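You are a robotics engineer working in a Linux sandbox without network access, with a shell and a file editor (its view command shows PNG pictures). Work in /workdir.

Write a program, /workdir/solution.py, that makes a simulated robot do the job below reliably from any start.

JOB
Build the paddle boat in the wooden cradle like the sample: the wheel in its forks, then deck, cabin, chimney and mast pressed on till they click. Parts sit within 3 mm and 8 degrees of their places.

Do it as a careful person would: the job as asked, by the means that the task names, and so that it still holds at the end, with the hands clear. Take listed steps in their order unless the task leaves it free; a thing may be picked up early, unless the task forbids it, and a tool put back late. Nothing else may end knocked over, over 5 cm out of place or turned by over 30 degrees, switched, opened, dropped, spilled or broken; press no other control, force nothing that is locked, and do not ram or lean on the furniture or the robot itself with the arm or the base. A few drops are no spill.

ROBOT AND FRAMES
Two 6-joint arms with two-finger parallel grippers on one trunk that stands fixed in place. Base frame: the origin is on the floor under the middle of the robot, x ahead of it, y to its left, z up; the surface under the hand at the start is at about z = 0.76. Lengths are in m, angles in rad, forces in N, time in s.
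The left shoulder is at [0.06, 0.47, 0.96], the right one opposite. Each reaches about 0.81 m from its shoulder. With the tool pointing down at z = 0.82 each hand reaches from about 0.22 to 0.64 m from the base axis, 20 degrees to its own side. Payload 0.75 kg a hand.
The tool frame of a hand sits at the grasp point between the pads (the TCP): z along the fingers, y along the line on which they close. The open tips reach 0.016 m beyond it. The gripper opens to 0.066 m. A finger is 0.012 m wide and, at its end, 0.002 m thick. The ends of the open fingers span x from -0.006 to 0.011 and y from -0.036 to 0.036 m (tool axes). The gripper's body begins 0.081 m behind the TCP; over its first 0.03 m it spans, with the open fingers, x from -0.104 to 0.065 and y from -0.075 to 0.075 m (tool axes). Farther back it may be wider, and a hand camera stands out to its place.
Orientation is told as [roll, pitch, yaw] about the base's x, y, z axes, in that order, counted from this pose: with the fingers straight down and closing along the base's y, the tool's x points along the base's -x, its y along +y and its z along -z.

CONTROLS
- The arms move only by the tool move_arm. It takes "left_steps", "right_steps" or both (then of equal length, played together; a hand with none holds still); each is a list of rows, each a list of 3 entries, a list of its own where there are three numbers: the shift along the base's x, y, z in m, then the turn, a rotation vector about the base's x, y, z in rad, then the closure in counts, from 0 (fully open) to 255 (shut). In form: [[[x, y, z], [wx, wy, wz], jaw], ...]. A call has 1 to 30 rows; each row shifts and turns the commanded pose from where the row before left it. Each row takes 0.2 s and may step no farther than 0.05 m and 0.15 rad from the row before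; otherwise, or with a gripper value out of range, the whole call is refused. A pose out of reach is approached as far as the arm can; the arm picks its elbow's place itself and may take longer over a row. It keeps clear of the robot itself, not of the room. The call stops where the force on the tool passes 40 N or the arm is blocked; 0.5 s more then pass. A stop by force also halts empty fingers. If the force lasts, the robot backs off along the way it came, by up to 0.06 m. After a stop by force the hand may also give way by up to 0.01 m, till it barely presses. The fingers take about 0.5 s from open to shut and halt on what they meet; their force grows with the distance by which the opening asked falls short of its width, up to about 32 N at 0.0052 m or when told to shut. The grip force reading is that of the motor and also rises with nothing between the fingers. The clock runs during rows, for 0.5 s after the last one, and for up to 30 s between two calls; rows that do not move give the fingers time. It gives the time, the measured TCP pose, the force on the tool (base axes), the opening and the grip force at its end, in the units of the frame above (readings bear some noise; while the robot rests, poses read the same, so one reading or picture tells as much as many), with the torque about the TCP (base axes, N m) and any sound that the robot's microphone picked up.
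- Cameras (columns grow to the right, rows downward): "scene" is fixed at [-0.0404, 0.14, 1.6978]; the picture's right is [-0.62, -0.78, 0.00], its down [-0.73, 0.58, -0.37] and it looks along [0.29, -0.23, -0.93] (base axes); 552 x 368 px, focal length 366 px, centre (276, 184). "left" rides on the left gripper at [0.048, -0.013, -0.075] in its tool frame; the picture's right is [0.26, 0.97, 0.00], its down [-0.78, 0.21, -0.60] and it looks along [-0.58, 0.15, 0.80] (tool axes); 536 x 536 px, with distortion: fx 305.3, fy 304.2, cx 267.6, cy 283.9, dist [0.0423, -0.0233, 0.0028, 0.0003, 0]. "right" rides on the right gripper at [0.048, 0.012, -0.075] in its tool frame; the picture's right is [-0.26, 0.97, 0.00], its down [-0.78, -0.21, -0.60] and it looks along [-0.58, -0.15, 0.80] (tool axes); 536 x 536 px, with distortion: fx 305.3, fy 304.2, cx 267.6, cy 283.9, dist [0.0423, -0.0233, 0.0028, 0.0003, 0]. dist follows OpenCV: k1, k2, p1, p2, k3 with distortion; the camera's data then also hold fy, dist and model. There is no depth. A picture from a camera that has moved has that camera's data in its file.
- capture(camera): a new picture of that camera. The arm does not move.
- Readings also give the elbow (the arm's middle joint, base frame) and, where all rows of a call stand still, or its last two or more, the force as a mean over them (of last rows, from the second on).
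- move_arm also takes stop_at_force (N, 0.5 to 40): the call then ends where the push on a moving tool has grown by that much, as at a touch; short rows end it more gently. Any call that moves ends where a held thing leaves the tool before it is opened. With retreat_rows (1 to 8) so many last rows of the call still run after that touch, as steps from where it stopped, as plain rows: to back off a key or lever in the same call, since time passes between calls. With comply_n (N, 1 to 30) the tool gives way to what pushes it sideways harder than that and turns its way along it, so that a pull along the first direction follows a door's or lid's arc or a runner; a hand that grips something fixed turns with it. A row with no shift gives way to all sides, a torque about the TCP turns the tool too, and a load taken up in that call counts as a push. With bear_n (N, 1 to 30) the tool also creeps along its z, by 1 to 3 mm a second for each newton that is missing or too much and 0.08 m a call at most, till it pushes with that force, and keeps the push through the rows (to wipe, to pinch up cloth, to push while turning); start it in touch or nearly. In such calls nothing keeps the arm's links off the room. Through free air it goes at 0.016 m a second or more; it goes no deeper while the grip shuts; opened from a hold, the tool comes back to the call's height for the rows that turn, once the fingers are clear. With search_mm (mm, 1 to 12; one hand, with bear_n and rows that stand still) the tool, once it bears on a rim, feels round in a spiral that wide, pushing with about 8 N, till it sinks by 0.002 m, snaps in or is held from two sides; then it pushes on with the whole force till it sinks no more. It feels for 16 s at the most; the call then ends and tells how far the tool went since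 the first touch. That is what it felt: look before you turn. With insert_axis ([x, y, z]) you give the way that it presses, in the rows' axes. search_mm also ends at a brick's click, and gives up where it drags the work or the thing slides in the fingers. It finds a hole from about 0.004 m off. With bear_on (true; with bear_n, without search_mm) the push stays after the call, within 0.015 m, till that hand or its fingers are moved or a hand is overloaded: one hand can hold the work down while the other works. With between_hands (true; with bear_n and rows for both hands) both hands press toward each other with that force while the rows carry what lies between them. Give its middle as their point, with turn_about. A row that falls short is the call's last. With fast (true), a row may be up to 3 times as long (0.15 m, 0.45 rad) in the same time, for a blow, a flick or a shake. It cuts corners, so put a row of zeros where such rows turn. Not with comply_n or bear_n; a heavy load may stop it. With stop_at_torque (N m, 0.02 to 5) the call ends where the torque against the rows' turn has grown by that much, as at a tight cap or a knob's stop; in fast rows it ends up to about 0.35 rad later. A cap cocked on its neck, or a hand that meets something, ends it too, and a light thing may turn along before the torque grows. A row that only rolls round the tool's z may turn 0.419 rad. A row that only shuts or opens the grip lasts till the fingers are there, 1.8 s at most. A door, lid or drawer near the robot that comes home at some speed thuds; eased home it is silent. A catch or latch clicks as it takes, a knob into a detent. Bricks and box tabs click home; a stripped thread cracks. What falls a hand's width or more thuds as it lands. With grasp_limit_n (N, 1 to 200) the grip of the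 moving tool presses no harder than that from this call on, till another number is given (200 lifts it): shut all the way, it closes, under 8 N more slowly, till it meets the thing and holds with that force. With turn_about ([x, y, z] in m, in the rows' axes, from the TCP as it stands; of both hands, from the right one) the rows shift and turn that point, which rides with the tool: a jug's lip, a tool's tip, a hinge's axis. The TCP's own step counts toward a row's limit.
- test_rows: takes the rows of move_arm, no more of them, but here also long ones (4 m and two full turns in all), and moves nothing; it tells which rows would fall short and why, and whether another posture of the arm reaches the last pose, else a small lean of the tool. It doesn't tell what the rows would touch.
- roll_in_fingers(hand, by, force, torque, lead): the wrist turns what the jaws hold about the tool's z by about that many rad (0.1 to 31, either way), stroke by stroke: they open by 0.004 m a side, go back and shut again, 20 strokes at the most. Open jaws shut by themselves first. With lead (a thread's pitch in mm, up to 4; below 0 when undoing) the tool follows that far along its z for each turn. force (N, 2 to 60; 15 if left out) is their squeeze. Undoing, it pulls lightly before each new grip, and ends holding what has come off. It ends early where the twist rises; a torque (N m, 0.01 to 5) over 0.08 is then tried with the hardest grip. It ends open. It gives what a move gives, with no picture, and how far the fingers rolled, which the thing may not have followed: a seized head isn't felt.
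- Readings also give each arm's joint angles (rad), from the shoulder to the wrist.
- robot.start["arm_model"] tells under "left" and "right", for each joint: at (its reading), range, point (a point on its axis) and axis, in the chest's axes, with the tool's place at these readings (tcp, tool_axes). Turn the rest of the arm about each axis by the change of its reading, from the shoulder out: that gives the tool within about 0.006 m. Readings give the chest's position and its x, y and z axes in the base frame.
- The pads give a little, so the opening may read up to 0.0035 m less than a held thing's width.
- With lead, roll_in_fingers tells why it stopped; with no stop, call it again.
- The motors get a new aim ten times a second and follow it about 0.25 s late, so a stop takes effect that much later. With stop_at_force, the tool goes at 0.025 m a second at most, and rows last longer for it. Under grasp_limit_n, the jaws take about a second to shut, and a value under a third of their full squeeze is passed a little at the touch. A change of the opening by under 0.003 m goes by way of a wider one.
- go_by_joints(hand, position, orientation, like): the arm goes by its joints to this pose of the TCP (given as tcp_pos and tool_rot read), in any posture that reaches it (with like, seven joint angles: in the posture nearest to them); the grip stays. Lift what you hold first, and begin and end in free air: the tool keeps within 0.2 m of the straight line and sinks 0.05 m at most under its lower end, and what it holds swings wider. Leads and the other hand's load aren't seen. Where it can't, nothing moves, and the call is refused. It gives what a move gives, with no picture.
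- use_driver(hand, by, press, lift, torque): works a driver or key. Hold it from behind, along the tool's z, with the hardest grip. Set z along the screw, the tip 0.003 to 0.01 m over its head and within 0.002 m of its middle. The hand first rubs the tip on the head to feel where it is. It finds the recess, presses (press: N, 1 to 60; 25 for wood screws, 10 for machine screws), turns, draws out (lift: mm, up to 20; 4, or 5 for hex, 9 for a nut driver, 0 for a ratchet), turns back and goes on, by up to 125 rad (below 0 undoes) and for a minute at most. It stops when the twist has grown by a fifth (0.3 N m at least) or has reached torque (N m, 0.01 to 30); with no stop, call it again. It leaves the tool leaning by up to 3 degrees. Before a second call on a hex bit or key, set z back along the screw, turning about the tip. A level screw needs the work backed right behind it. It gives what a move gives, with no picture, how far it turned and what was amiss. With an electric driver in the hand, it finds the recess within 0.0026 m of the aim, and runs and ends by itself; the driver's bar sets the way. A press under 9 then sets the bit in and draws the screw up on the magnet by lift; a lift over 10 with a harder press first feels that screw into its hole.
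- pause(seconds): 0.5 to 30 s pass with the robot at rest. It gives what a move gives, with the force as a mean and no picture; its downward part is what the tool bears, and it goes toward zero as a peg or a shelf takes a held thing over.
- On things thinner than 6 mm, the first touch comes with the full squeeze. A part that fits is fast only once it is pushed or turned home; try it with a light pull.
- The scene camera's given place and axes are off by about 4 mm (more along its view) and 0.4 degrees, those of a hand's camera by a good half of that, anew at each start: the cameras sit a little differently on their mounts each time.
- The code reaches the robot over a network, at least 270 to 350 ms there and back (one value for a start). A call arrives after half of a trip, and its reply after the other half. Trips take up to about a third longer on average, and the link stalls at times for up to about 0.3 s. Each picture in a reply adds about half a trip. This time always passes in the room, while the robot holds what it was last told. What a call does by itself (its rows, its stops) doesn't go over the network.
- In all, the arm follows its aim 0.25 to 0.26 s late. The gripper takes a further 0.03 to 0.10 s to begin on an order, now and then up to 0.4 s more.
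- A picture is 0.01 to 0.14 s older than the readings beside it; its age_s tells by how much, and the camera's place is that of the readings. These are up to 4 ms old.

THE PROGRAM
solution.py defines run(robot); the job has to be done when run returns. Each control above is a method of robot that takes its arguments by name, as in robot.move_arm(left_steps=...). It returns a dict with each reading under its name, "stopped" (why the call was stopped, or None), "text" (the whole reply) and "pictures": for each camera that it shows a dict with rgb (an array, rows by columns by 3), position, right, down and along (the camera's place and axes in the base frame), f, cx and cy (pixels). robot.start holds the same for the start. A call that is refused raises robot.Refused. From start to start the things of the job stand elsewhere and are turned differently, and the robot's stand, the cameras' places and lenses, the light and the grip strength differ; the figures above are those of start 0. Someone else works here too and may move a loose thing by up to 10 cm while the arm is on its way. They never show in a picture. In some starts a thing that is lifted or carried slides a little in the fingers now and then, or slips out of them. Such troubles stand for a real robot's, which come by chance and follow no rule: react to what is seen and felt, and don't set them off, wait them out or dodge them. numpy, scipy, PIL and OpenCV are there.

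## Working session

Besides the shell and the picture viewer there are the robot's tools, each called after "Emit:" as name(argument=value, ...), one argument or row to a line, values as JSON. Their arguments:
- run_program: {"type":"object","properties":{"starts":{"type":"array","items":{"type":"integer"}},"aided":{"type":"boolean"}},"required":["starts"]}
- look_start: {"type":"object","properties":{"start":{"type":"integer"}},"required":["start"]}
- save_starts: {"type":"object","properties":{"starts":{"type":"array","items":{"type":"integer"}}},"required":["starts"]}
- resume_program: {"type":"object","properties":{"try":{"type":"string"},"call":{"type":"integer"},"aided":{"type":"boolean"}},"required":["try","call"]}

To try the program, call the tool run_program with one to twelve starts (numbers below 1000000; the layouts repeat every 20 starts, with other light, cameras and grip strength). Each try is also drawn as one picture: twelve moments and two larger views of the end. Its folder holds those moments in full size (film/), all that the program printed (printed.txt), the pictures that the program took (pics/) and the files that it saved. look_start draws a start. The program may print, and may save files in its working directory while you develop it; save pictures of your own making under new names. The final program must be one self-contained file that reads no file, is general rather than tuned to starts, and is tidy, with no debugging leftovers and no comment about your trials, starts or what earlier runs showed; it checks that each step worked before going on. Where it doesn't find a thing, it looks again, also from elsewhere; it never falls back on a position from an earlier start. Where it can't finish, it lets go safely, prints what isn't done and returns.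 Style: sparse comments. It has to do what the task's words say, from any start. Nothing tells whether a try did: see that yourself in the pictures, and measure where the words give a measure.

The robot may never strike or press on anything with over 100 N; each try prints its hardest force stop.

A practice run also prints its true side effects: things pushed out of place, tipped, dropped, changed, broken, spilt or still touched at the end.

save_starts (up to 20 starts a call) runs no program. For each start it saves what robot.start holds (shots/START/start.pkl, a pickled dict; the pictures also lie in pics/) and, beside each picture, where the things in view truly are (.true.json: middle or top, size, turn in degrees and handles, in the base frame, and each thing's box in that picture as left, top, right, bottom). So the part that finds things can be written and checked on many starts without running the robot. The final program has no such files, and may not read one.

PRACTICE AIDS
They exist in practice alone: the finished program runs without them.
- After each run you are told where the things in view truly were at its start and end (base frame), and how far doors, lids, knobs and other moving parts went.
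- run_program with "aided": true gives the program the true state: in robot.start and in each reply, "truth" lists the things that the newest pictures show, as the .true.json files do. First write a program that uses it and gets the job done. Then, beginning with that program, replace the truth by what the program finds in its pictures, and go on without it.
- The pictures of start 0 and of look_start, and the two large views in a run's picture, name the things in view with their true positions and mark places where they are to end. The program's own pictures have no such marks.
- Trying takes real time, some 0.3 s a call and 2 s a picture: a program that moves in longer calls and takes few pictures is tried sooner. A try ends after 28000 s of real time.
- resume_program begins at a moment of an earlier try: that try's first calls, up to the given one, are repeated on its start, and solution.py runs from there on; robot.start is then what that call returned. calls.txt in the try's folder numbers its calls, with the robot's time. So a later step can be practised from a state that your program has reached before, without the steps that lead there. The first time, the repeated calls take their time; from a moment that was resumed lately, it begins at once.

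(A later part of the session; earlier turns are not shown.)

```bash
cd /workdir; cat src/c_view.py | sed -n 130,335p; grep -n "" runs/055_start6101/dbg.txt | tail -70
```

```text
        index, across = (a[np.linalg.norm(across, axis=1) > 0.25] for a in (index, across))
        self.index, self.points = index, points[index]
        self.colour, self.length = colour[index], np.linalg.norm(across, axis=1)
        self.rim = np.zeros(len(index), bool)
        self.normal = np.zeros((len(index), 2))
        self.uv = uv[index]
        if not len(index):
            return
        across = unit(across) * (1.5 * P[index, 2] / view.f[0])[:, None]
        colours = np.array([s.colour for s in shape.solids])
        sides = []
        for sign in (1, -1):
            t, which = shape.first_hit(eye, self.points + sign * across)
            sides.append(np.where(np.isfinite(t), colours[which], -1))
        flip = (sides[0] == self.colour) & (sides[1] != self.colour)
        self.rim = (sides[0] == self.colour) != (sides[1] == self.colour)
        across[flip] *= -1
        tangent = unit(view.project(apply(T, self.points + 0.2 * along[index])) - self.uv)
        self.normal = np.c_[-tangent[:, 1], tangent[:, 0]]
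        outward = view.project(apply(T, self.points + across)) - self.uv
        self.normal *= np.sign((self.normal * outward).sum(1) + 1e-9)[:, None]
        self.points += shape.rounding(eye, len(points))[index]
        self.uv = view.project(apply(T, self.points))

    def match(self, reach, inner=True):
        """Seeks each point's edge along its normal. Sets the places found and their weights."""
        view, n = self.view, len(self.index)
        self.found, self.weight, self.offset = self.uv.copy(), np.zeros(n), np.zeros(n)
        if not n:
            return self
        pitch = 0.5 if reach < 6 else 1.0
        s = np.arange(-reach - 3, reach + 3.01, pitch)
        line = self.uv[:, None] + s[None, :, None] * self.normal[:, None]
        side = np.c_[-self.normal[:, 1], self.normal[:, 0]][:, None]
        rgb = sum(sample(view.smooth, line + k * side) for k in (-1.2, 0, 1.2)) / 3
        like = np.zeros((n, len(s)), np.float32)
        for c in np.unique(self.colour):
            like[self.colour == c] = sample(view.likeness(c), line[self.colour == c])
        hidden = sample(view.blind, line).astype(bool) | ~view.within(line, 0)
        a, b = int(round(1 / pitch)), int(round(2.5 / pitch))
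        mid = slice(b, len(s) - b)
        slope = np.linalg.norm(np.roll(rgb, -a, 1) - np.roll(rgb, a, 1), axis=2)
        peak = ((slope >= np.roll(slope, 1, 1)) & (slope > np.roll(slope, -1, 1)))[:, mid]
        inside, outside = like[:, :-2 * b], like[:, 2 * b:]
        level = slope[:, mid] / (12 + 0.15 * np.linalg.norm(rgb[:, mid], axis=2))
        strength = np.minimum(level, 1.0)
        rim = strength * np.clip(inside - outside + 0.15 * inside, 0, 1) * (0.8 + 0.05 * np.minimum(level, 4))
        rim = np.maximum(rim, 0.25 * strength * (1 - outside) * (level > 0.4) * inner)
        crease = 0.5 * strength * (0.5 + 0.5 * np.maximum(inside, outside)) * (level > 0.2) * inner
        score = np.where(self.rim[:, None], rim, crease) * peak * ~hidden[:, mid] * (np.abs(s[mid]) <= reach)
        best = (score * np.exp(-0.5 * (s[mid] / (0.7 * reach)) ** 2)).argmax(1)
        rows = np.arange(n)
        lo, top, hi = (slope[rows, best + b + k] for k in (-1, 0, 1))
        self.offset = s[best + b] + pitch * np.clip(0.5 * (lo - hi) / np.minimum(lo - 2 * top + hi, -1e-6), -1, 1)
        self.found = self.uv + self.offset[:, None] * self.normal
        self.weight = np.where(score[rows, best] > 0.08, score[rows, best], 0)
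        return self

    def shares(self):
        """How much of the outline each point stands for; edges that fall together count as one."""
        d = self.uv[None] - self.uv[:, None]
        across, along = (np.abs((d * n[:, None]).sum(2)) for n in (self.normal, self.normal[:, ::-1] * (1, -1)))
        together = (across < 1.8) & (along <= self.pitch * self.length[:, None] / 2) & self.rim & self.rim[:, None]
        return self.length / np.maximum((together & (self.normal @ self.normal.T > 0.9)).sum(1), 1)

    def misses(self, T):
        return ((self.view.project(apply(T, self.points)) - self.found) * self.normal).sum(1)

    def slopes(self, T):
        """How the misses change with a nudge of T."""
        P = apply(T, self.points)
        g = np.stack([((self.view.project(P + 0.01 * e) - self.view.project(P)) * self.normal).sum(1) / 0.01
                      for e in np.eye(3)], 1)
        return np.c_[g, np.cross(P - T[:3, 3], g)]


class Fit:
    """A shape's pose, drawn onto the edges in one or more views.

    firm is the inverse covariance of the first guess; others are shapes, with their poses, that may hide it.
    """

    def __init__(self, views, shape, T, firm, reaches=(8, 5, 3, 2), others=()):
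        anchor, swell = T, 0.0
        self.info = np.zeros((6, 6))
        for reach in reaches:
            lines = [self.outline(view, shape, T, others).match(reach, inner=reach < 5) for view in views]
            if sum(np.count_nonzero(line.weight) for line in lines) < 6:
                break
            for k in range(4):
                H, g = np.zeros((7, 7)), np.zeros(7)
                for line in lines:
                    seen = inv(line.view.pose) @ T
                    r = line.misses(seen) + swell * line.rim
                    w = line.weight / (1 + (r / max(0.45, reach / (2.0 + k))) ** 2) ** 2 / max(0.7, reach / 3) ** 2
                    J = np.c_[line.slopes(seen) @ both_ways(line.view.pose).T, line.rim]
                    H += J.T @ (J * w[:, None])
                    g += J.T @ (w * r)
                H[6, 6] += SWELL ** -2
                g[6] += swell * SWELL ** -2
                self.info = H[:6, :6] - np.outer(H[:6, 6], H[6, :6]) / H[6, 6]
                H[:6, :6] += firm
                g[:6] += firm @ gap(T, anchor)
                d = -np.linalg.solve(H, g)
                T, swell = nudged(T, d), swell + d[6]
        self.pose = T
        self.lines = [self.outline(view, shape, T, others).match(2.5) for view in views]
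        rim = self.rim = np.concatenate([line.rim for line in self.lines])
        hit = self.hit = np.concatenate([(line.weight > 0.12) & (np.abs(line.offset) < 1.3) for line in self.lines])
        self.count, self.expected = int((hit & rim).sum()), int(rim.sum())
        self.share = self.count / max(self.expected, 1)
        self.inner = int((hit & ~rim).sum()) / max(int((~rim).sum()), 10)

    def merit(self):
        worth = np.where(self.rim, np.where(self.hit, 1, -0.7), np.where(self.hit, 0.4, -0.2))
        return float(np.concatenate([line.shares() for line in self.lines]) @ worth)

    @staticmethod
    def outline(view, shape, T, others):
        back = inv(view.pose)
        return Outline(view, shape, back @ T, [(other, back @ To) for other, To in others])


class Patch:
    """The piece of a view around a point, as far as it has a thing's colours."""

    def __init__(self, view, thing, point, hidden, seed=None):
        self.view, self.thing = view, thing
        radius = thing.shape.radius * view.pixels_per_mm(point)
        self.scale = min(1.0, 45 / radius)
        self.margin = int(0.5 * radius * self.scale) + 2
        half = int(1.9 * radius + 6)
        self.corner = np.round(view.pixels(point)).astype(int) - half
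        self.size = (int(2 * half * self.scale),) * 2
        warp = np.c_[np.eye(2), 0.5 - self.corner] * self.scale - [[0, 0, 0.5]]

        def cut(image):
            image = cv2.GaussianBlur(image.astype(np.float32), (0, 0), 0.35 / self.scale)
            return cv2.warpAffine(image, warp, self.size)

        self.free = cut(hidden == 0)
        self.like = {c: cut(view.likeness(c)) * self.free for c in thing.colours}
        self.total = {c: float((like * (1 if seed is None else cut(seed))).sum()) for c, like in self.like.items()}
        self.total.pop(BLACK, None)

    def paint(self, T):
        return self.view.paint(self.thing.shape.solids, T, self.corner, self.size, self.scale)

    def overlap(self, T):
        """How well the thing at T covers its colour, from 0 to 1, and the share of it that is in sight."""
        labels = self.paint(T)
        own = np.isin(labels, np.add(self.thing.colours, 1))
        common = {c: like[labels == c + 1].sum() for c, like in self.like.items()}
        seen, left = self.free[own].sum(), sum(max(total - common[c], 0) for c, total in self.total.items())
        return sum(common.values()) / max(seen + left, 1), seen / max(own.sum(), 1)

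    def slide(self, T):
        """Shifts the thing over the table to where it covers its colour best."""
        m = self.margin
        labels = self.paint(T)[m:-m, m:-m]
        masks = {c: (labels == c + 1).astype(np.float32) for c in self.like}
        common = {c: cv2.matchTemplate(self.like[c], masks[c], cv2.TM_CCORR) for c in masks}
        left = sum(np.maximum(total - common[c], 0) for c, total in self.total.items())
        whole = sum(masks.values())
        seen = cv2.matchTemplate(self.free, whole, cv2.TM_CCORR)
        score = sum(common.values()) / (0.9 * seen + 0.1 * whole.sum() + left + 1)
        dy, dx = np.unravel_index(score.argmax(), score.shape)
        middle = self.thing.middle(T)
        moved = self.view.on_level([self.view.pixels(middle) + np.array([dx - m, dy - m]) / self.scale], middle[2])
        return float(score[dy, dx]), shift(*(moved[0] - middle)) @ T


def blobs(view, thing, hidden, level):
    """Spots of the thing's colours that are big enough: their places on the level and their masks."""
    like = sum(view.likeness(c) for c in thing.colours if c != BLACK) * (hidden == 0)
    scale = view.pixels_per_mm(view.on_level([view.centre], level)[0])
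    count, labels = cv2.connectedComponents(grown(like > 0.5, min(3 * scale, 4)))
    weights = np.bincount(labels.ravel(), like.ravel(), count)
    out = []
    for k in [k for k in np.argsort(-weights) if k and weights[k] > 5][:60]:
        rows, columns = np.nonzero((labels == k) & (like > 0.5))
        point = view.on_level([(columns.mean(), rows.mean())], level)[0]
        if 0.02 < weights[k] / (thing.shape.radius * view.pixels_per_mm(point)) ** 2 < 12:
            out.append((point, labels == k))
    return out


def guesses(view, thing, point, seed, hidden, level, rests=None):
    """Poses in which the thing would make this spot of colour, each with its score, best first."""
    patch = Patch(view, thing, point, hidden, grown(seed, 8 * view.pixels_per_mm(point)))
    pixel, out = view.pixels(point), []
    for R in thing.rests[:rests]:
        height = thing.middle(thing.resting(R, 0, 0, level))[2]
        x, y = view.on_level([pixel], height)[0, :2]
        upright = abs(R[2, 2]) > 0.99
        turns = 1 if upright and thing.round else 24 // len(thing.twins) if upright else 24
        tried = [patch.slide(thing.resting(rot_z(k * 15 * DEG) @ R, x, y, level)) for k in range(turns)]
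        peaks = [t for k, t in enumerate(tried) if t[0] >= max(tried[k - 1][0], tried[(k + 1) % turns][0])]
        for _, T in sorted(peaks, key=lambda t: -t[0])[:2]:
            for step in (6, 3):
                place = thing.middle(T)[:2]
                spun = [thing.resting(rot_z(a * DEG) @ T[:3, :3], *place, level) for a in (0, -step, step)]
                score, T = max((patch.slide(S) for S in spun), key=lambda t: t[0])
            out.append((score, T))
    return sorted(out, key=lambda t: -t[0])
20:[141/49]   look 1.52
21:[143/50]   look 0.82
22:[144/50]   down [0.4 0.7 1.1] [-6.5, -8.4, 5.4] 4
23:[145/50]   down [0.3 0.6 1. ] [-0.1, -0.2, 2.6] 8
24:[146/50]   heard snap
25:[146/50]   down [-0.4  0.3  0.4] [2.3, 2.7, 5.8] 12
26:[151/52]   seat [-1.1 -0.9  0.3 -0.6 -0.3  0.2] 0.9 817
27:[151/52]   deck sits [-0.  -0.1  0.   0.  -0.   0. ] 0.93 snaps 1 pops 0
28:[155/54] cabin right right True 3.7
29:[164/56]   at grip 1 [-1.   0.1  0.2  0.   0.1 -0.4]
30:[169/58]   look 9.35
31:[172/59]   look 1.05
32:[173/59]   heard snap
33:[173/59]   down [-0.6  0.3  0.1] [-8.2, -8.5, 4.9] 4
34:[178/61]   seat [-0.7 -0.1  0.4 -0.3 -0.3  0.5] 0.93 847
35:[178/61]   cabin sits [ 0.3 -0.2  0.5  0.1  0.2  0.2] 0.87 snaps 2 pops 0
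36:[182/63] chimney right right True 8.8
37:[190/65]   at grip 0 [ 0.6 -0.4  1.5 -0.1 -0.2 -0. ]
38:[190/65] ## inject miss chimney
39:[190/65] !! (injected) something keeps the fingers from the chimney
40:[196/67]   seat [-0.6  0.2  0.  -0.2  0.2  0.6] 0.97 821
41:[196/67]   review deck 0.96 337
42:[196/67]   review cabin 0.89 316
43:[201/69] chimney right right True 11.1
44:[208/71]   at grip 0 [-0.9 -0.6 -0.4 -0.3  0.2  0.5]
45:[208/71] ## inject miss chimney
46:[208/71] !! (injected) something keeps the fingers from the chimney
47:[214/73]   seat [-0.5  0.1  0.  -0.3  0.2  0.6] 0.98 829
48:[214/73]   review deck 0.99 338
49:[214/73]   review cabin 0.87 319
50:[219/75] chimney right 4.2
51:[227/77]   at grip 1 [ 0.9  1.   0.7  0.1 -0.   0.5]
52:[241/81] chimney left left True 7.2
53:[250/83]   at grip 0 [ 0.7 -1.3  1.6 -0.5 -0.4  0.1]
54:[258/86]   watched [ 1.9  0.5  1.3 -0.8 -0.5 -0.6] 0.92
55:[258/86]   look 13.49
56:[263/88]   watched [ 0.1 -0.4  0.   0.5  0.   0.3] 0.91
57:[263/88]   look 2.27
58:[269/90]   watched [-0.2  0.1 -0.  -0.1 -0.5 -0.1] 0.93
59:[269/90]   look 1.18
60:[270/90]   down [ 1.1 -1.6  2.3] [-0.1, 0.0, 3.6] 4
61:[271/90]   heard snap
62:[271/90]   down [ 1.8 -1.7  1.4] [4.4, -2.7, 0.1] 8
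63:[277/92]   seat [-0.6  0.6  0.3 -0.1  0.3  0.4] 0.87 985
64:[277/92]   chimney sits [ 0.1 -0.1  0.2  0.1  0.1 -2.6] 0.89 snaps 3 pops 0
65:[282/94] mast right left True 7.0
66:[289/96]   at grip 0 [ 1.1  1.1  0.9  0.2 -0.1 -0.1]
67:[294/98]   slid [ 1.6  0.2 -3.5  4.5  0.1  0.4] 0.86
68:[296/99]   other hand sees [ 3.6 -0.6 -2.7  1.3 -2.6 -2.3] 0.73 91
69:[296/99]   depth 0.82 [-0.5  2.   2. ]
70:[298/100]   other hand sees [-0.  -0.5  0.4  0.5  0.6  1.1] 0.72 88
71:[298/100]   depth 0.82 [-0.   0.1  0.1]
72:[299/100]   taker at [ 2.4  1.2  2.8 -0.2 -0.6 -0. ]
73:[304/101]   slid [ 0.5  2.2 -6.  -4.1  2.  -1.9] 0.91
74:[309/103]   watched [-1.5  0.8 10.9  0.4  1.3  0.3] 0.76
75:[309/103]   look 19.25
76:[318/105]   watched [-0.  -0.5  0.2  0.2 -0.4 -0.7] 0.77
77:[318/105]   look 0.64
78:[319/105]   down [ 0.1 -1.   4.6] [-2.5, 2.8, 3.8] 4
79:[320/105]   down [-0.3  0.4  3.5] [6.9, -7.3, -0.2] 8
80:[321/105]   down [-1.4  3.8  0.9] [7.2, -8.0, 3.4] 12
81:[322/105]   heard snap
82:[322/105]   down [-2.   3.7  0.1] [7.6, -8.8, 4.8] 17
83:[329/107]   seat [-0.4  0.4  0.1  0.4 -0.1 -0.6] 0.72 732
84:[329/107]   mast sits [-0.3 -0.3  0.3 -0.4 -0.   0.3] 0.6 snaps 4 pops 0
85:[333/109]   seat [-1.4 -0.1  0.9  0.1  0.7 -0.3] 0.6 723
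86:[333/109]   review deck 0.72 359
87:[333/109]   review cabin 0.68 278
88:[333/109]   review chimney 0.68 265
89:[333/109]   review mast 0.58 281
```

```bash
cd /workdir; sed -n 26,100p runs/055_start6109/dbg.txt; echo; grep -n "" runs/055_start6106/dbg.txt | tail -90
```

```text
[152/50]   deck sits [ 0.  -0.  -0.  -0.2  0.   0. ] 0.91 snaps 1 pops 0
[156/52] cabin right right True 0.1
[163/54]   at grip 0 [ 0.4  0.4  1.  -0.  -0.1 -0.2]
[163/54] ## inject miss cabin
[163/54] !! (injected) something keeps the fingers from the cabin
[168/56]   seat [-0.2  1.  -0.3 -0.2 -0.   0.2] 0.73 721
[168/56]   review deck 0.72 354
[172/58] cabin right right True 0.5
[180/60]   at grip 0 [ 1.   1.   0.9 -0.   0.2 -0.3]
[180/60] ## inject miss cabin
[180/60] !! (injected) something keeps the fingers from the cabin
[185/62]   seat [-0.3 -0.4  0.5 -1.   0.1  0. ] 0.83 582
[185/62]   review deck 0.93 309
[206/71] cabin right right True 2.3
[213/73]   at grip 0 [ 1.9 -0.1  0.7 -0.2 -0.2 -0. ]
[213/73] ## inject miss cabin
[213/73] !! (injected) something keeps the fingers from the cabin
[218/75]   seat [-0.1  1.1 -0.2  0.2 -0.1  0. ] 0.68 645
[218/75]   review deck 0.7 349
[228/77]   fingertips on cabin [1.6 0.7 2.6] 7.6
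[238/81] cabin right right True 3.4
[246/83]   at grip 0 [-0.6  0.9 -0.1  0.3  0.4 -0.2]
[246/83] ## inject miss cabin
[246/83] !! (injected) something keeps the fingers from the cabin
[251/85]   seat [-0.3 -0.1  0.9 -0.4 -0.2 -0. ] 0.7 535
[251/85]   review deck 0.83 396
[256/87] cabin right 3.5
[263/89]   at grip 0 [ 0.7  1.2  1.3 -0.   0.1 -0.3]
[266/90] !! the cabin is not in the fingers as it was
[276/92]   seat [-0.2  1.  -0.4 -0.3 -0.   0.1] 0.72 689
[276/92]   review deck 0.71 353
[297/101] cabin right 1.9
[306/103]   at grip 0 [ 1.   0.3  1.5 -0.1 -0.2 -0.1]
[310/104] ## inject grip cabin
[310/104] !! (injected) the cabin is not in the fingers as it was
[321/106]   seat [-0.2  1.  -0.4 -0.3 -0.1  0. ] 0.75 719
[321/106]   review deck 0.74 352
[325/108] cabin right 1.9
[332/110]   at grip 0 [-0.1  1.3 -0.6  0.4  0.2 -0.6]
[346/114] cabin right 1.9
[353/116]   at grip 0 [-0.4  0.3 -0.7  0.3  0.1  0.3]
[367/120] cabin right 1.9
[374/122]   at grip 0 [ 0.4 -1.5 -0.3 -0.6  0.2  0.5]
[388/126] cabin right 1.9
[395/128]   at grip 0 [ 1.9  0.6  1.2 -0.1 -0.4  0.3]
[400/130]   slid [-3.3  0.1  0.1 -0.2 -6.4 -0.4] 0.74
[409/132] cabin right 1.9
[416/134]   at grip 0 [-0.2  1.   0.2 -0.   0.1  0. ]
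[426/136] ## inject inspect cabin
[426/136]   seeking cabin
[428/137] ## inject inspect cabin
[428/137] ## inject inspect cabin
[428/137]   seeking cabin
[457/151] cabin right 1.9
[464/153]   at grip 0 [-0.7  1.1  0.1  0.4  0.3 -0.3]
[478/157] cabin right 1.9
[486/159]   at grip 0 [ 1.7 -0.7 -1.4  0.3  0.3 -0.4]
[491/161]   slid [-3.3 -0.1  1.7 -0.2 -6.6  0.1] 0.87
[500/163] cabin right 1.9
[507/165]   at grip 0 [ 0.7 -0.9  0.9  0.2  0.   0.3]
[521/169] cabin right 1.9
[528/171]   at grip 0 [ 0.9  0.4 -1.1 -0.  -0.1  0.5]
[542/175] cabin right 1.9
[550/177]   at grip 0 [ 1.4  0.6  0.3 -0.3 -0.6  0.1]
[564/181] cabin right 1.9
[572/183]   at grip 0 [ 0.9 -0.  -1.  -0.3  0.3 -0.2]
[586/187] cabin right 1.9
[595/189]   at grip 1 [ 0.2 -1.4 -1.5 -0.2 -0.1  0. ]
[609/193] cabin right 1.9
[617/195]   at grip 0 [ 0.8 -0.9  1.3 -0.1  0.3  0.2]
[622/197]   slid [-4.  -0.2  2.5  0.4 -6.7  0. ] 0.87
[631/199] cabin right 1.9
[640/201]   at grip 0 [ 2.2 -0.1  0.3  0.4  0.  -0.1]
[645/203]   slid [-2.9 -0.   2.6  0.5 -7.1  1.8] 0.85
[654/205] cabin right 1.9

198:[659/216]   mast sits [-0.1 -0.2  0.2 -0.1  0.1 23.7] 0.91 snaps 5 pops 1
199:[659/216] !! the mast's flag does not point aft
200:[663/218]   seat [-0.6 -0.2  0.4 -0.3  0.  -0.9] 0.84 991
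201:[663/218]   review deck 0.98 332
202:[663/218]   review cabin 0.98 309
203:[663/218]   review chimney 0.91 215
204:[663/218]   review mast 0.63 317
205:[672/220]   at grip 0 [ 1.   1.1 -0.4 -0.4 -0.1  0.2]
206:[674/221]   slid [ 3.   0.6 -6.  -0.3  4.4 -6. ] 0.81
207:[674/221]   turn -28.27
208:[676/222]   slid [-0.2 -0.3  0.5  0.9 -5.7  4.9] 0.85
209:[676/222]   turn 4.47
210:[678/223]   turn -2.98
211:[684/225]   seat [ 0.2 -0.   0.2 -0.3 -0.2 -0.2] 0.79 806
212:[684/225]   mast sits [-0.1 -0.1  0.2 -0.1  0.1  9. ] 0.9 snaps 5 pops 1
213:[684/225] !! the mast's flag does not point aft
214:[688/227]   seat [ 0.2 -0.1  0.4 -0.3  0.  -0.2] 0.86 1000
215:[688/227]   review deck 0.97 332
216:[688/227]   review cabin 0.98 309
217:[688/227]   review chimney 0.92 215
218:[688/227]   review mast 0.8 314
219:[697/229]   at grip 2 [-1.1  1.3  0.5 -0.1  0.4  0.4]
220:[697/229] ## inject miss mast
221:[697/229] !! (injected) something keeps the fingers from the mast
222:[702/231]   seat [ 0.2 -0.2  0.3 -0.5  0.1 -0.4] 0.89 905
223:[702/231]   review deck 0.93 343
224:[702/231]   review cabin 0.93 342
225:[702/231]   review chimney 0.84 249
226:[718/238]   seeking mast
227:[734/243]   at grip 0 [-0.5 -0.7 -0.4 -0.3  0.5 -0.1]
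228:[736/244]   turn -8.19
229:[738/245]   slid [ 2.7  0.6 -5.9 -0.2  3.8 -6.7] 0.81
230:[738/245]   turn -5.93
231:[740/246]   slid [ 0.1  0.1  0.2  0.4 -4.9  5.2] 0.89
232:[740/246]   turn 5.42
233:[746/248]   seat [ 0.3 -0.7  0.3 -0.3 -0.2  0.5] 0.8 824
234:[746/248]   mast sits [-0.1 -0.2  0.5  0.3  0.   6.9] 0.8 snaps 5 pops 1
235:[746/248] !! the mast's flag does not point aft
236:[750/250]   seat [ 0.2 -0.8  0.4 -0.3  0.1  0.5] 0.88 1036
237:[750/250]   review deck 0.97 337
238:[750/250]   review cabin 0.95 302
239:[750/250]   review chimney 0.93 215
240:[750/250]   review mast 0.76 313
241:[759/252]   at grip 1 [-0.4 -0.7  0.4 -0.2  0.1  0. ]
242:[761/253]   turn -7.86
243:[763/254]   slid [ 2.4  0.3 -5.9  0.1  3.4 -6.6] 0.79
244:[763/254]   turn -6.68
245:[765/255]   slid [ 0.4  0.2  0.2  0.2 -4.6  4.7] 0.89
246:[765/255]   turn 5.04
247:[771/257]   seat [ 0.6 -0.7  0.1 -0.3 -0.1  0.6] 0.81 837
248:[771/257]   mast sits [-0.1  0.   0.  -0.1  0.1  8.8] 0.87 snaps 5 pops 1
249:[771/257] !! the mast's flag does not point aft
250:[775/259]   seat [ 0.6 -0.8  0.5 -0.3  0.   0.6] 0.86 986
251:[775/259]   review deck 0.97 334
252:[775/259]   review cabin 0.94 302
253:[775/259]   review chimney 0.91 217
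254:[775/259]   review mast 0.76 307
255:[784/261]   at grip 2 [-1.   0.6  1.1 -0.1  0.3 -0.4]
256:[786/262]   slid [ 2.5 -0.1 -6.   0.5  3.4 -6. ] 0.83
257:[786/262]   turn -12.88
258:[788/263]   slid [ 0.2  0.2 -0.1  0.5 -4.1  5. ] 0.89
259:[788/263]   turn 4.1
260:[790/264]   turn 3.48
261:[796/266]   seat [ 0.6 -0.7  0.1 -0.4 -0.2  0.6] 0.85 866
262:[796/266]   mast sits [-0.1 -0.2  0.3  0.3 -0.  -3.4] 0.82 snaps 5 pops 1
263:[803/267]   fingertips on mast [0.7 0.4 1.2] 3.5
264:[804/267]   thumb 4 [0.1 0.4 1. ] 7.6
265:[805/267]   thumb 8 [-0.3 -0.1  1.1] 5.5
266:[806/267]   thumb 12 [-0.1 -0.   1. ] 10.2
267:[807/267]   thumb 17 [-0.4 -0.3  1. ] 12.2
268:[808/267]   heard pop
269:[813/268]   fingertips on chimney [1.6 1.8 2.7] 4.2
270:[814/268]   thumb 4 [1.9 1.7 2.5] 0.9
271:[815/268]   thumb 8 [1.9 1.7 2.3] 6.6
272:[816/268]   thumb 12 [1.6 1.3 2.2] 9.5
273:[817/268]   thumb 17 [1.3 0.8 2. ] 15.9
274:[818/268]   thumb 23 [1.2 0.6 2. ] 19.4
275:[824/269]   fingertips on cabin [ 1.1 -0.9  3. ] 7.1
276:[825/269]   thumb 4 [ 0.8 -1.4  3. ] 4.3
277:[826/269]   thumb 8 [ 0.8 -1.6  2.8] 8.5
278:[827/269]   thumb 12 [ 1.  -1.5  2.6] 13.4
279:[828/269]   thumb 17 [ 0.6 -1.2  2.5] 13.4
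280:[829/269]   thumb 23 [ 0.5 -1.   2.3] 18.2
281:[835/270]   heard snap
282:[835/270]   fingertips on deck [0.8 0.8 3. ] 7.1
283:[840/272]   seat [ 0.3 -0.5  0.4 -0.3  0.1 -0.1] 0.89 1083
284:[840/272]   review deck 0.96 345
285:[840/272]   review cabin 0.99 307
286:[840/272]   review chimney 0.9 217
287:[840/272]   review mast 0.97 319
```

```bash
cd /workdir; grep -n "" runs/055_start6106/dbg.txt | sed -n 62,200p | grep -v review; cat /tmp/old.log /tmp/new.log; ls -la /tmp/old.pkl /tmp/new.pkl
```

```text
62:[286/95]   slid [  0.9   0.5  -0.2 -10.5   1.   -0.4] 0.9
63:[288/96]   other hand sees [-0.3  1.3  1.   1.3 -0.3 -0.2] 0.92 149
64:[288/96]   depth 0.88 [ 0.  0. -0.]
65:[290/97]   other hand sees [-0.9 -0.2  2.3  0.2  0.5  0.2] 0.87 143
66:[290/97]   depth 0.85 [ 0.5  0.8 -1.3]
67:[291/97]   taker at [ 0.4  0.   1.7 -0.1 -0.2 -0.1]
68:[300/100]   watched [ -0.   -0.1   1.4   1.3   0.2 -19. ] 0.89
69:[300/100]   look 15.94
70:[309/102]   watched [ -0.2   0.4   0.2  -1.5   0.3 -32.9] 0.89
71:[309/102]   look 13.22
72:[318/104]   watched [ 0.5 -0.  -0.4  0.1 -0.1  0.5] 0.74
73:[318/104]   look 2.15
74:[326/106]   watched [-0.3 -0.1 -0.   0.   0.3 -0.1] 0.81
75:[326/106]   look 2.09
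76:[337/108]   watched [ 0.  -0.  -0.1  0.1 -0.4  0.8] 0.81
77:[337/108]   look 4.58
78:[345/108]   down [-0.1 -0.4  2.8] [3.1, 3.0, 5.3] 4
79:[346/108]   heard snap
80:[346/108]   down [-1.3 -1.2  1.3] [6.1, 8.6, 2.0] 8
81:[352/110]   seat [ 0.1 -0.8  0.4 -0.3 -0.2  0.2] 0.81 1034
82:[352/110]   mast sits [ -0.    0.4  -0.   -0.1   0.1 -50.5] 0.84 snaps 4 pops 0
83:[359/112]   at grip 0 [-0.3  1.7 -0.8 -0.1  0.4 -0.1]
84:[361/113]   turn 51.87
85:[363/114]   slid [-0.8  0.3 -0.1  0.  -0.7 28.5] 0.93
86:[363/114]   turn 30.64
87:[364/114]   heard pop
88:[365/115] !! the mast is not in the fingers as it was
89:[371/117]   seat [-0.8  0.8  1.  -0.3 -0.3  0.6] 0.87 770
93:[387/124]   seeking mast
94:[401/130]   fingertips on mast [-0.   0.2  0.9] 5.3
95:[402/130]   thumb 4 [-0.9 -0.4  0.4] 3.5
96:[403/130]   thumb 8 [-0.7 -0.3  0. ] 10.3
97:[404/130]   thumb 12 [-0.6 -0.5  0. ] 10.7
98:[405/130]   thumb 17 [-1.  -0.8 -0.1] 14.6
99:[411/131]   fingertips on chimney [1.3 1.7 1.8] 7.0
100:[412/131]   thumb 4 [1.3 0.5 1.4] 5.1
101:[413/131]   thumb 8 [1.3 0.5 1.4] 8.9
102:[414/131]   thumb 12 [1.1 0.3 1.3] 9.6
103:[415/131]   thumb 17 [1.  0.2 1.2] 11.6
104:[416/131]   thumb 23 [1.  0.1 1.2] 17.8
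105:[422/132]   fingertips on cabin [ 1.2 -0.   2.6] 4.6
106:[423/132]   thumb 4 [ 0.6 -0.1  2.5] 1.2
107:[424/132]   thumb 8 [ 0.7 -0.   2.4] 5.4
108:[425/132]   thumb 12 [ 0.7 -0.   2.1] 8.8
109:[426/132]   thumb 17 [0.7 0.1 2. ] 14.9
110:[427/132]   thumb 23 [0.6 0.3 1.8] 16.5
111:[434/133]   heard snap
112:[434/133]   fingertips on deck [0.7 1.1 2.8] 5.7
113:[444/135]   at grip 1 [-0.2 -1.9  1.   0.   0.1 -0.2]
114:[446/136]   slid [ 2.5  0.5 -5.8 -0.5  3.  -1.9] 0.82
115:[446/136]   turn 32.99
116:[448/137]   slid [-1.4 -0.4  0.3  0.4  3.1  0.8] 0.76
117:[448/137]   turn 3.3
118:[450/138]   turn -2.84
119:[456/140]   seat [-0.2  0.2 -0.  -0.3 -0.2 -0.4] 0.82 879
120:[456/140]   mast sits [  0.    0.4  -0.1   0.8  -0.  -24.1] 0.86 snaps 5 pops 1
121:[456/140] !! the mast's flag does not point aft
122:[460/142]   seat [-0.2  0.2  0.4 -0.3 -0.1 -0.4] 0.86 1024
127:[469/144]   at grip 1 [ 0.9  1.6  0.9  0.2 -0.   0.1]
128:[469/144] ## inject miss mast
129:[469/144] !! (injected) something keeps the fingers from the mast
130:[474/146]   seat [-0.   0.7 -0.8 -1.   0.  -0.5] 0.74 874
134:[489/150]   at grip 3 [ 0.7  0.8 -1.3 -0.9  0.7  0.1]
135:[489/150] ## inject miss mast
136:[489/150] !! (injected) something keeps the fingers from the mast
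137:[494/152]   seat [ 0.   0.8 -0.9 -1.  -0.  -0.5] 0.74 879
141:[506/157]   seeking mast
142:[518/162]   at grip 0 [ 0.1  0.2 -0.7 -0.3  0.1 -0.4]
143:[518/162] ## inject miss mast
144:[518/162] !! (injected) something keeps the fingers from the mast
145:[523/164]   seat [-0.1  0.8 -0.7 -0.9  0.  -0.5] 0.76 915
149:[534/168]   at grip 0 [ 1.4  0.3 -0.5 -0.3  0.3 -0.1]
150:[534/168] ## inject miss mast
151:[534/168] !! (injected) something keeps the fingers from the mast
152:[539/170]   seat [-0.1  0.7 -0.7 -1.   0.2 -0.4] 0.71 862
156:[550/174]   at grip 0 [ 0.7  0.1 -0.4 -0.3 -0.   0. ]
157:[550/174] ## inject miss mast
158:[550/174] !! (injected) something keeps the fingers from the mast
159:[555/176]   seat [ 0.   0.8 -0.8 -1.  -0.  -0.6] 0.72 852
163:[567/181]   seeking mast
164:[582/186]   at grip 3 [-0.4 -3.   0.9 -0.6  0.3  0. ]
165:[582/186] ## inject miss mast
166:[582/186] !! (injected) something keeps the fingers from the mast
167:[587/188]   seat [-0.1  0.7 -0.7 -1.   0.1 -0.4] 0.73 869
171:[599/192]   at grip 0 [ 1.1  0.3 -0.9 -0.7 -0.1 -0.1]
172:[599/192] ## inject miss mast
173:[599/192] !! (injected) something keeps the fingers from the mast
174:[604/194]   seat [-0.1  0.7 -0.8 -1.   0.1 -0.5] 0.72 862
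178:[615/198]   at grip 0 [-0.5  1.1 -0.7 -0.1 -0.  -0.5]
179:[617/199]   slid [ 2.   0.  -5.8  0.1  2.1 -6.2] 0.75
180:[617/199]   turn 16.88
181:[619/200]   slid [-0.6  0.2 -0.   0.6 -0.9 21.3] 0.7
182:[619/200]   turn 23.51
183:[621/201]   slid [-1.5  0.6  0.2  0.1 -2.3 17.1] 0.74
184:[621/201]   turn 19.26
185:[627/203]   seat [-0.7 -0.4  0.2 -0.3 -0.3  0.4] 0.88 997
186:[627/203]   mast sits [-0.2  0.1  0.2  0.4  0.2 23.6] 0.87 snaps 5 pops 1
187:[627/203] !! the mast's flag does not point aft
188:[631/205]   seat [-0.8 -0.5  0.5 -0.4 -0.2  0.5] 0.73 971
193:[650/212]   at grip 0 [ 0.1  0.8  0.8 -0.3  0.  -0. ]
194:[652/213]   turn -22.65
195:[654/214]   slid [ 2.7  0.4 -6.  -0.8  3.2  1.8] 0.69
196:[654/214]   turn -1.24
197:[659/216]   seat [-0.4 -0.1 -0.1 -0.3 -0.1 -0.8] 0.83 840
198:[659/216]   mast sits [-0.1 -0.2  0.2 -0.1  0.1 23.7] 0.91 snaps 5 pops 1
199:[659/216] !! the mast's flag does not point aft
200:[663/218]   seat [-0.6 -0.2  0.4 -0.3  0.  -0.9] 0.84 991ls: cannot access '/tmp/old.pkl': No such file or directory
ls: cannot access '/tmp/new.pkl': No such file or directory
```

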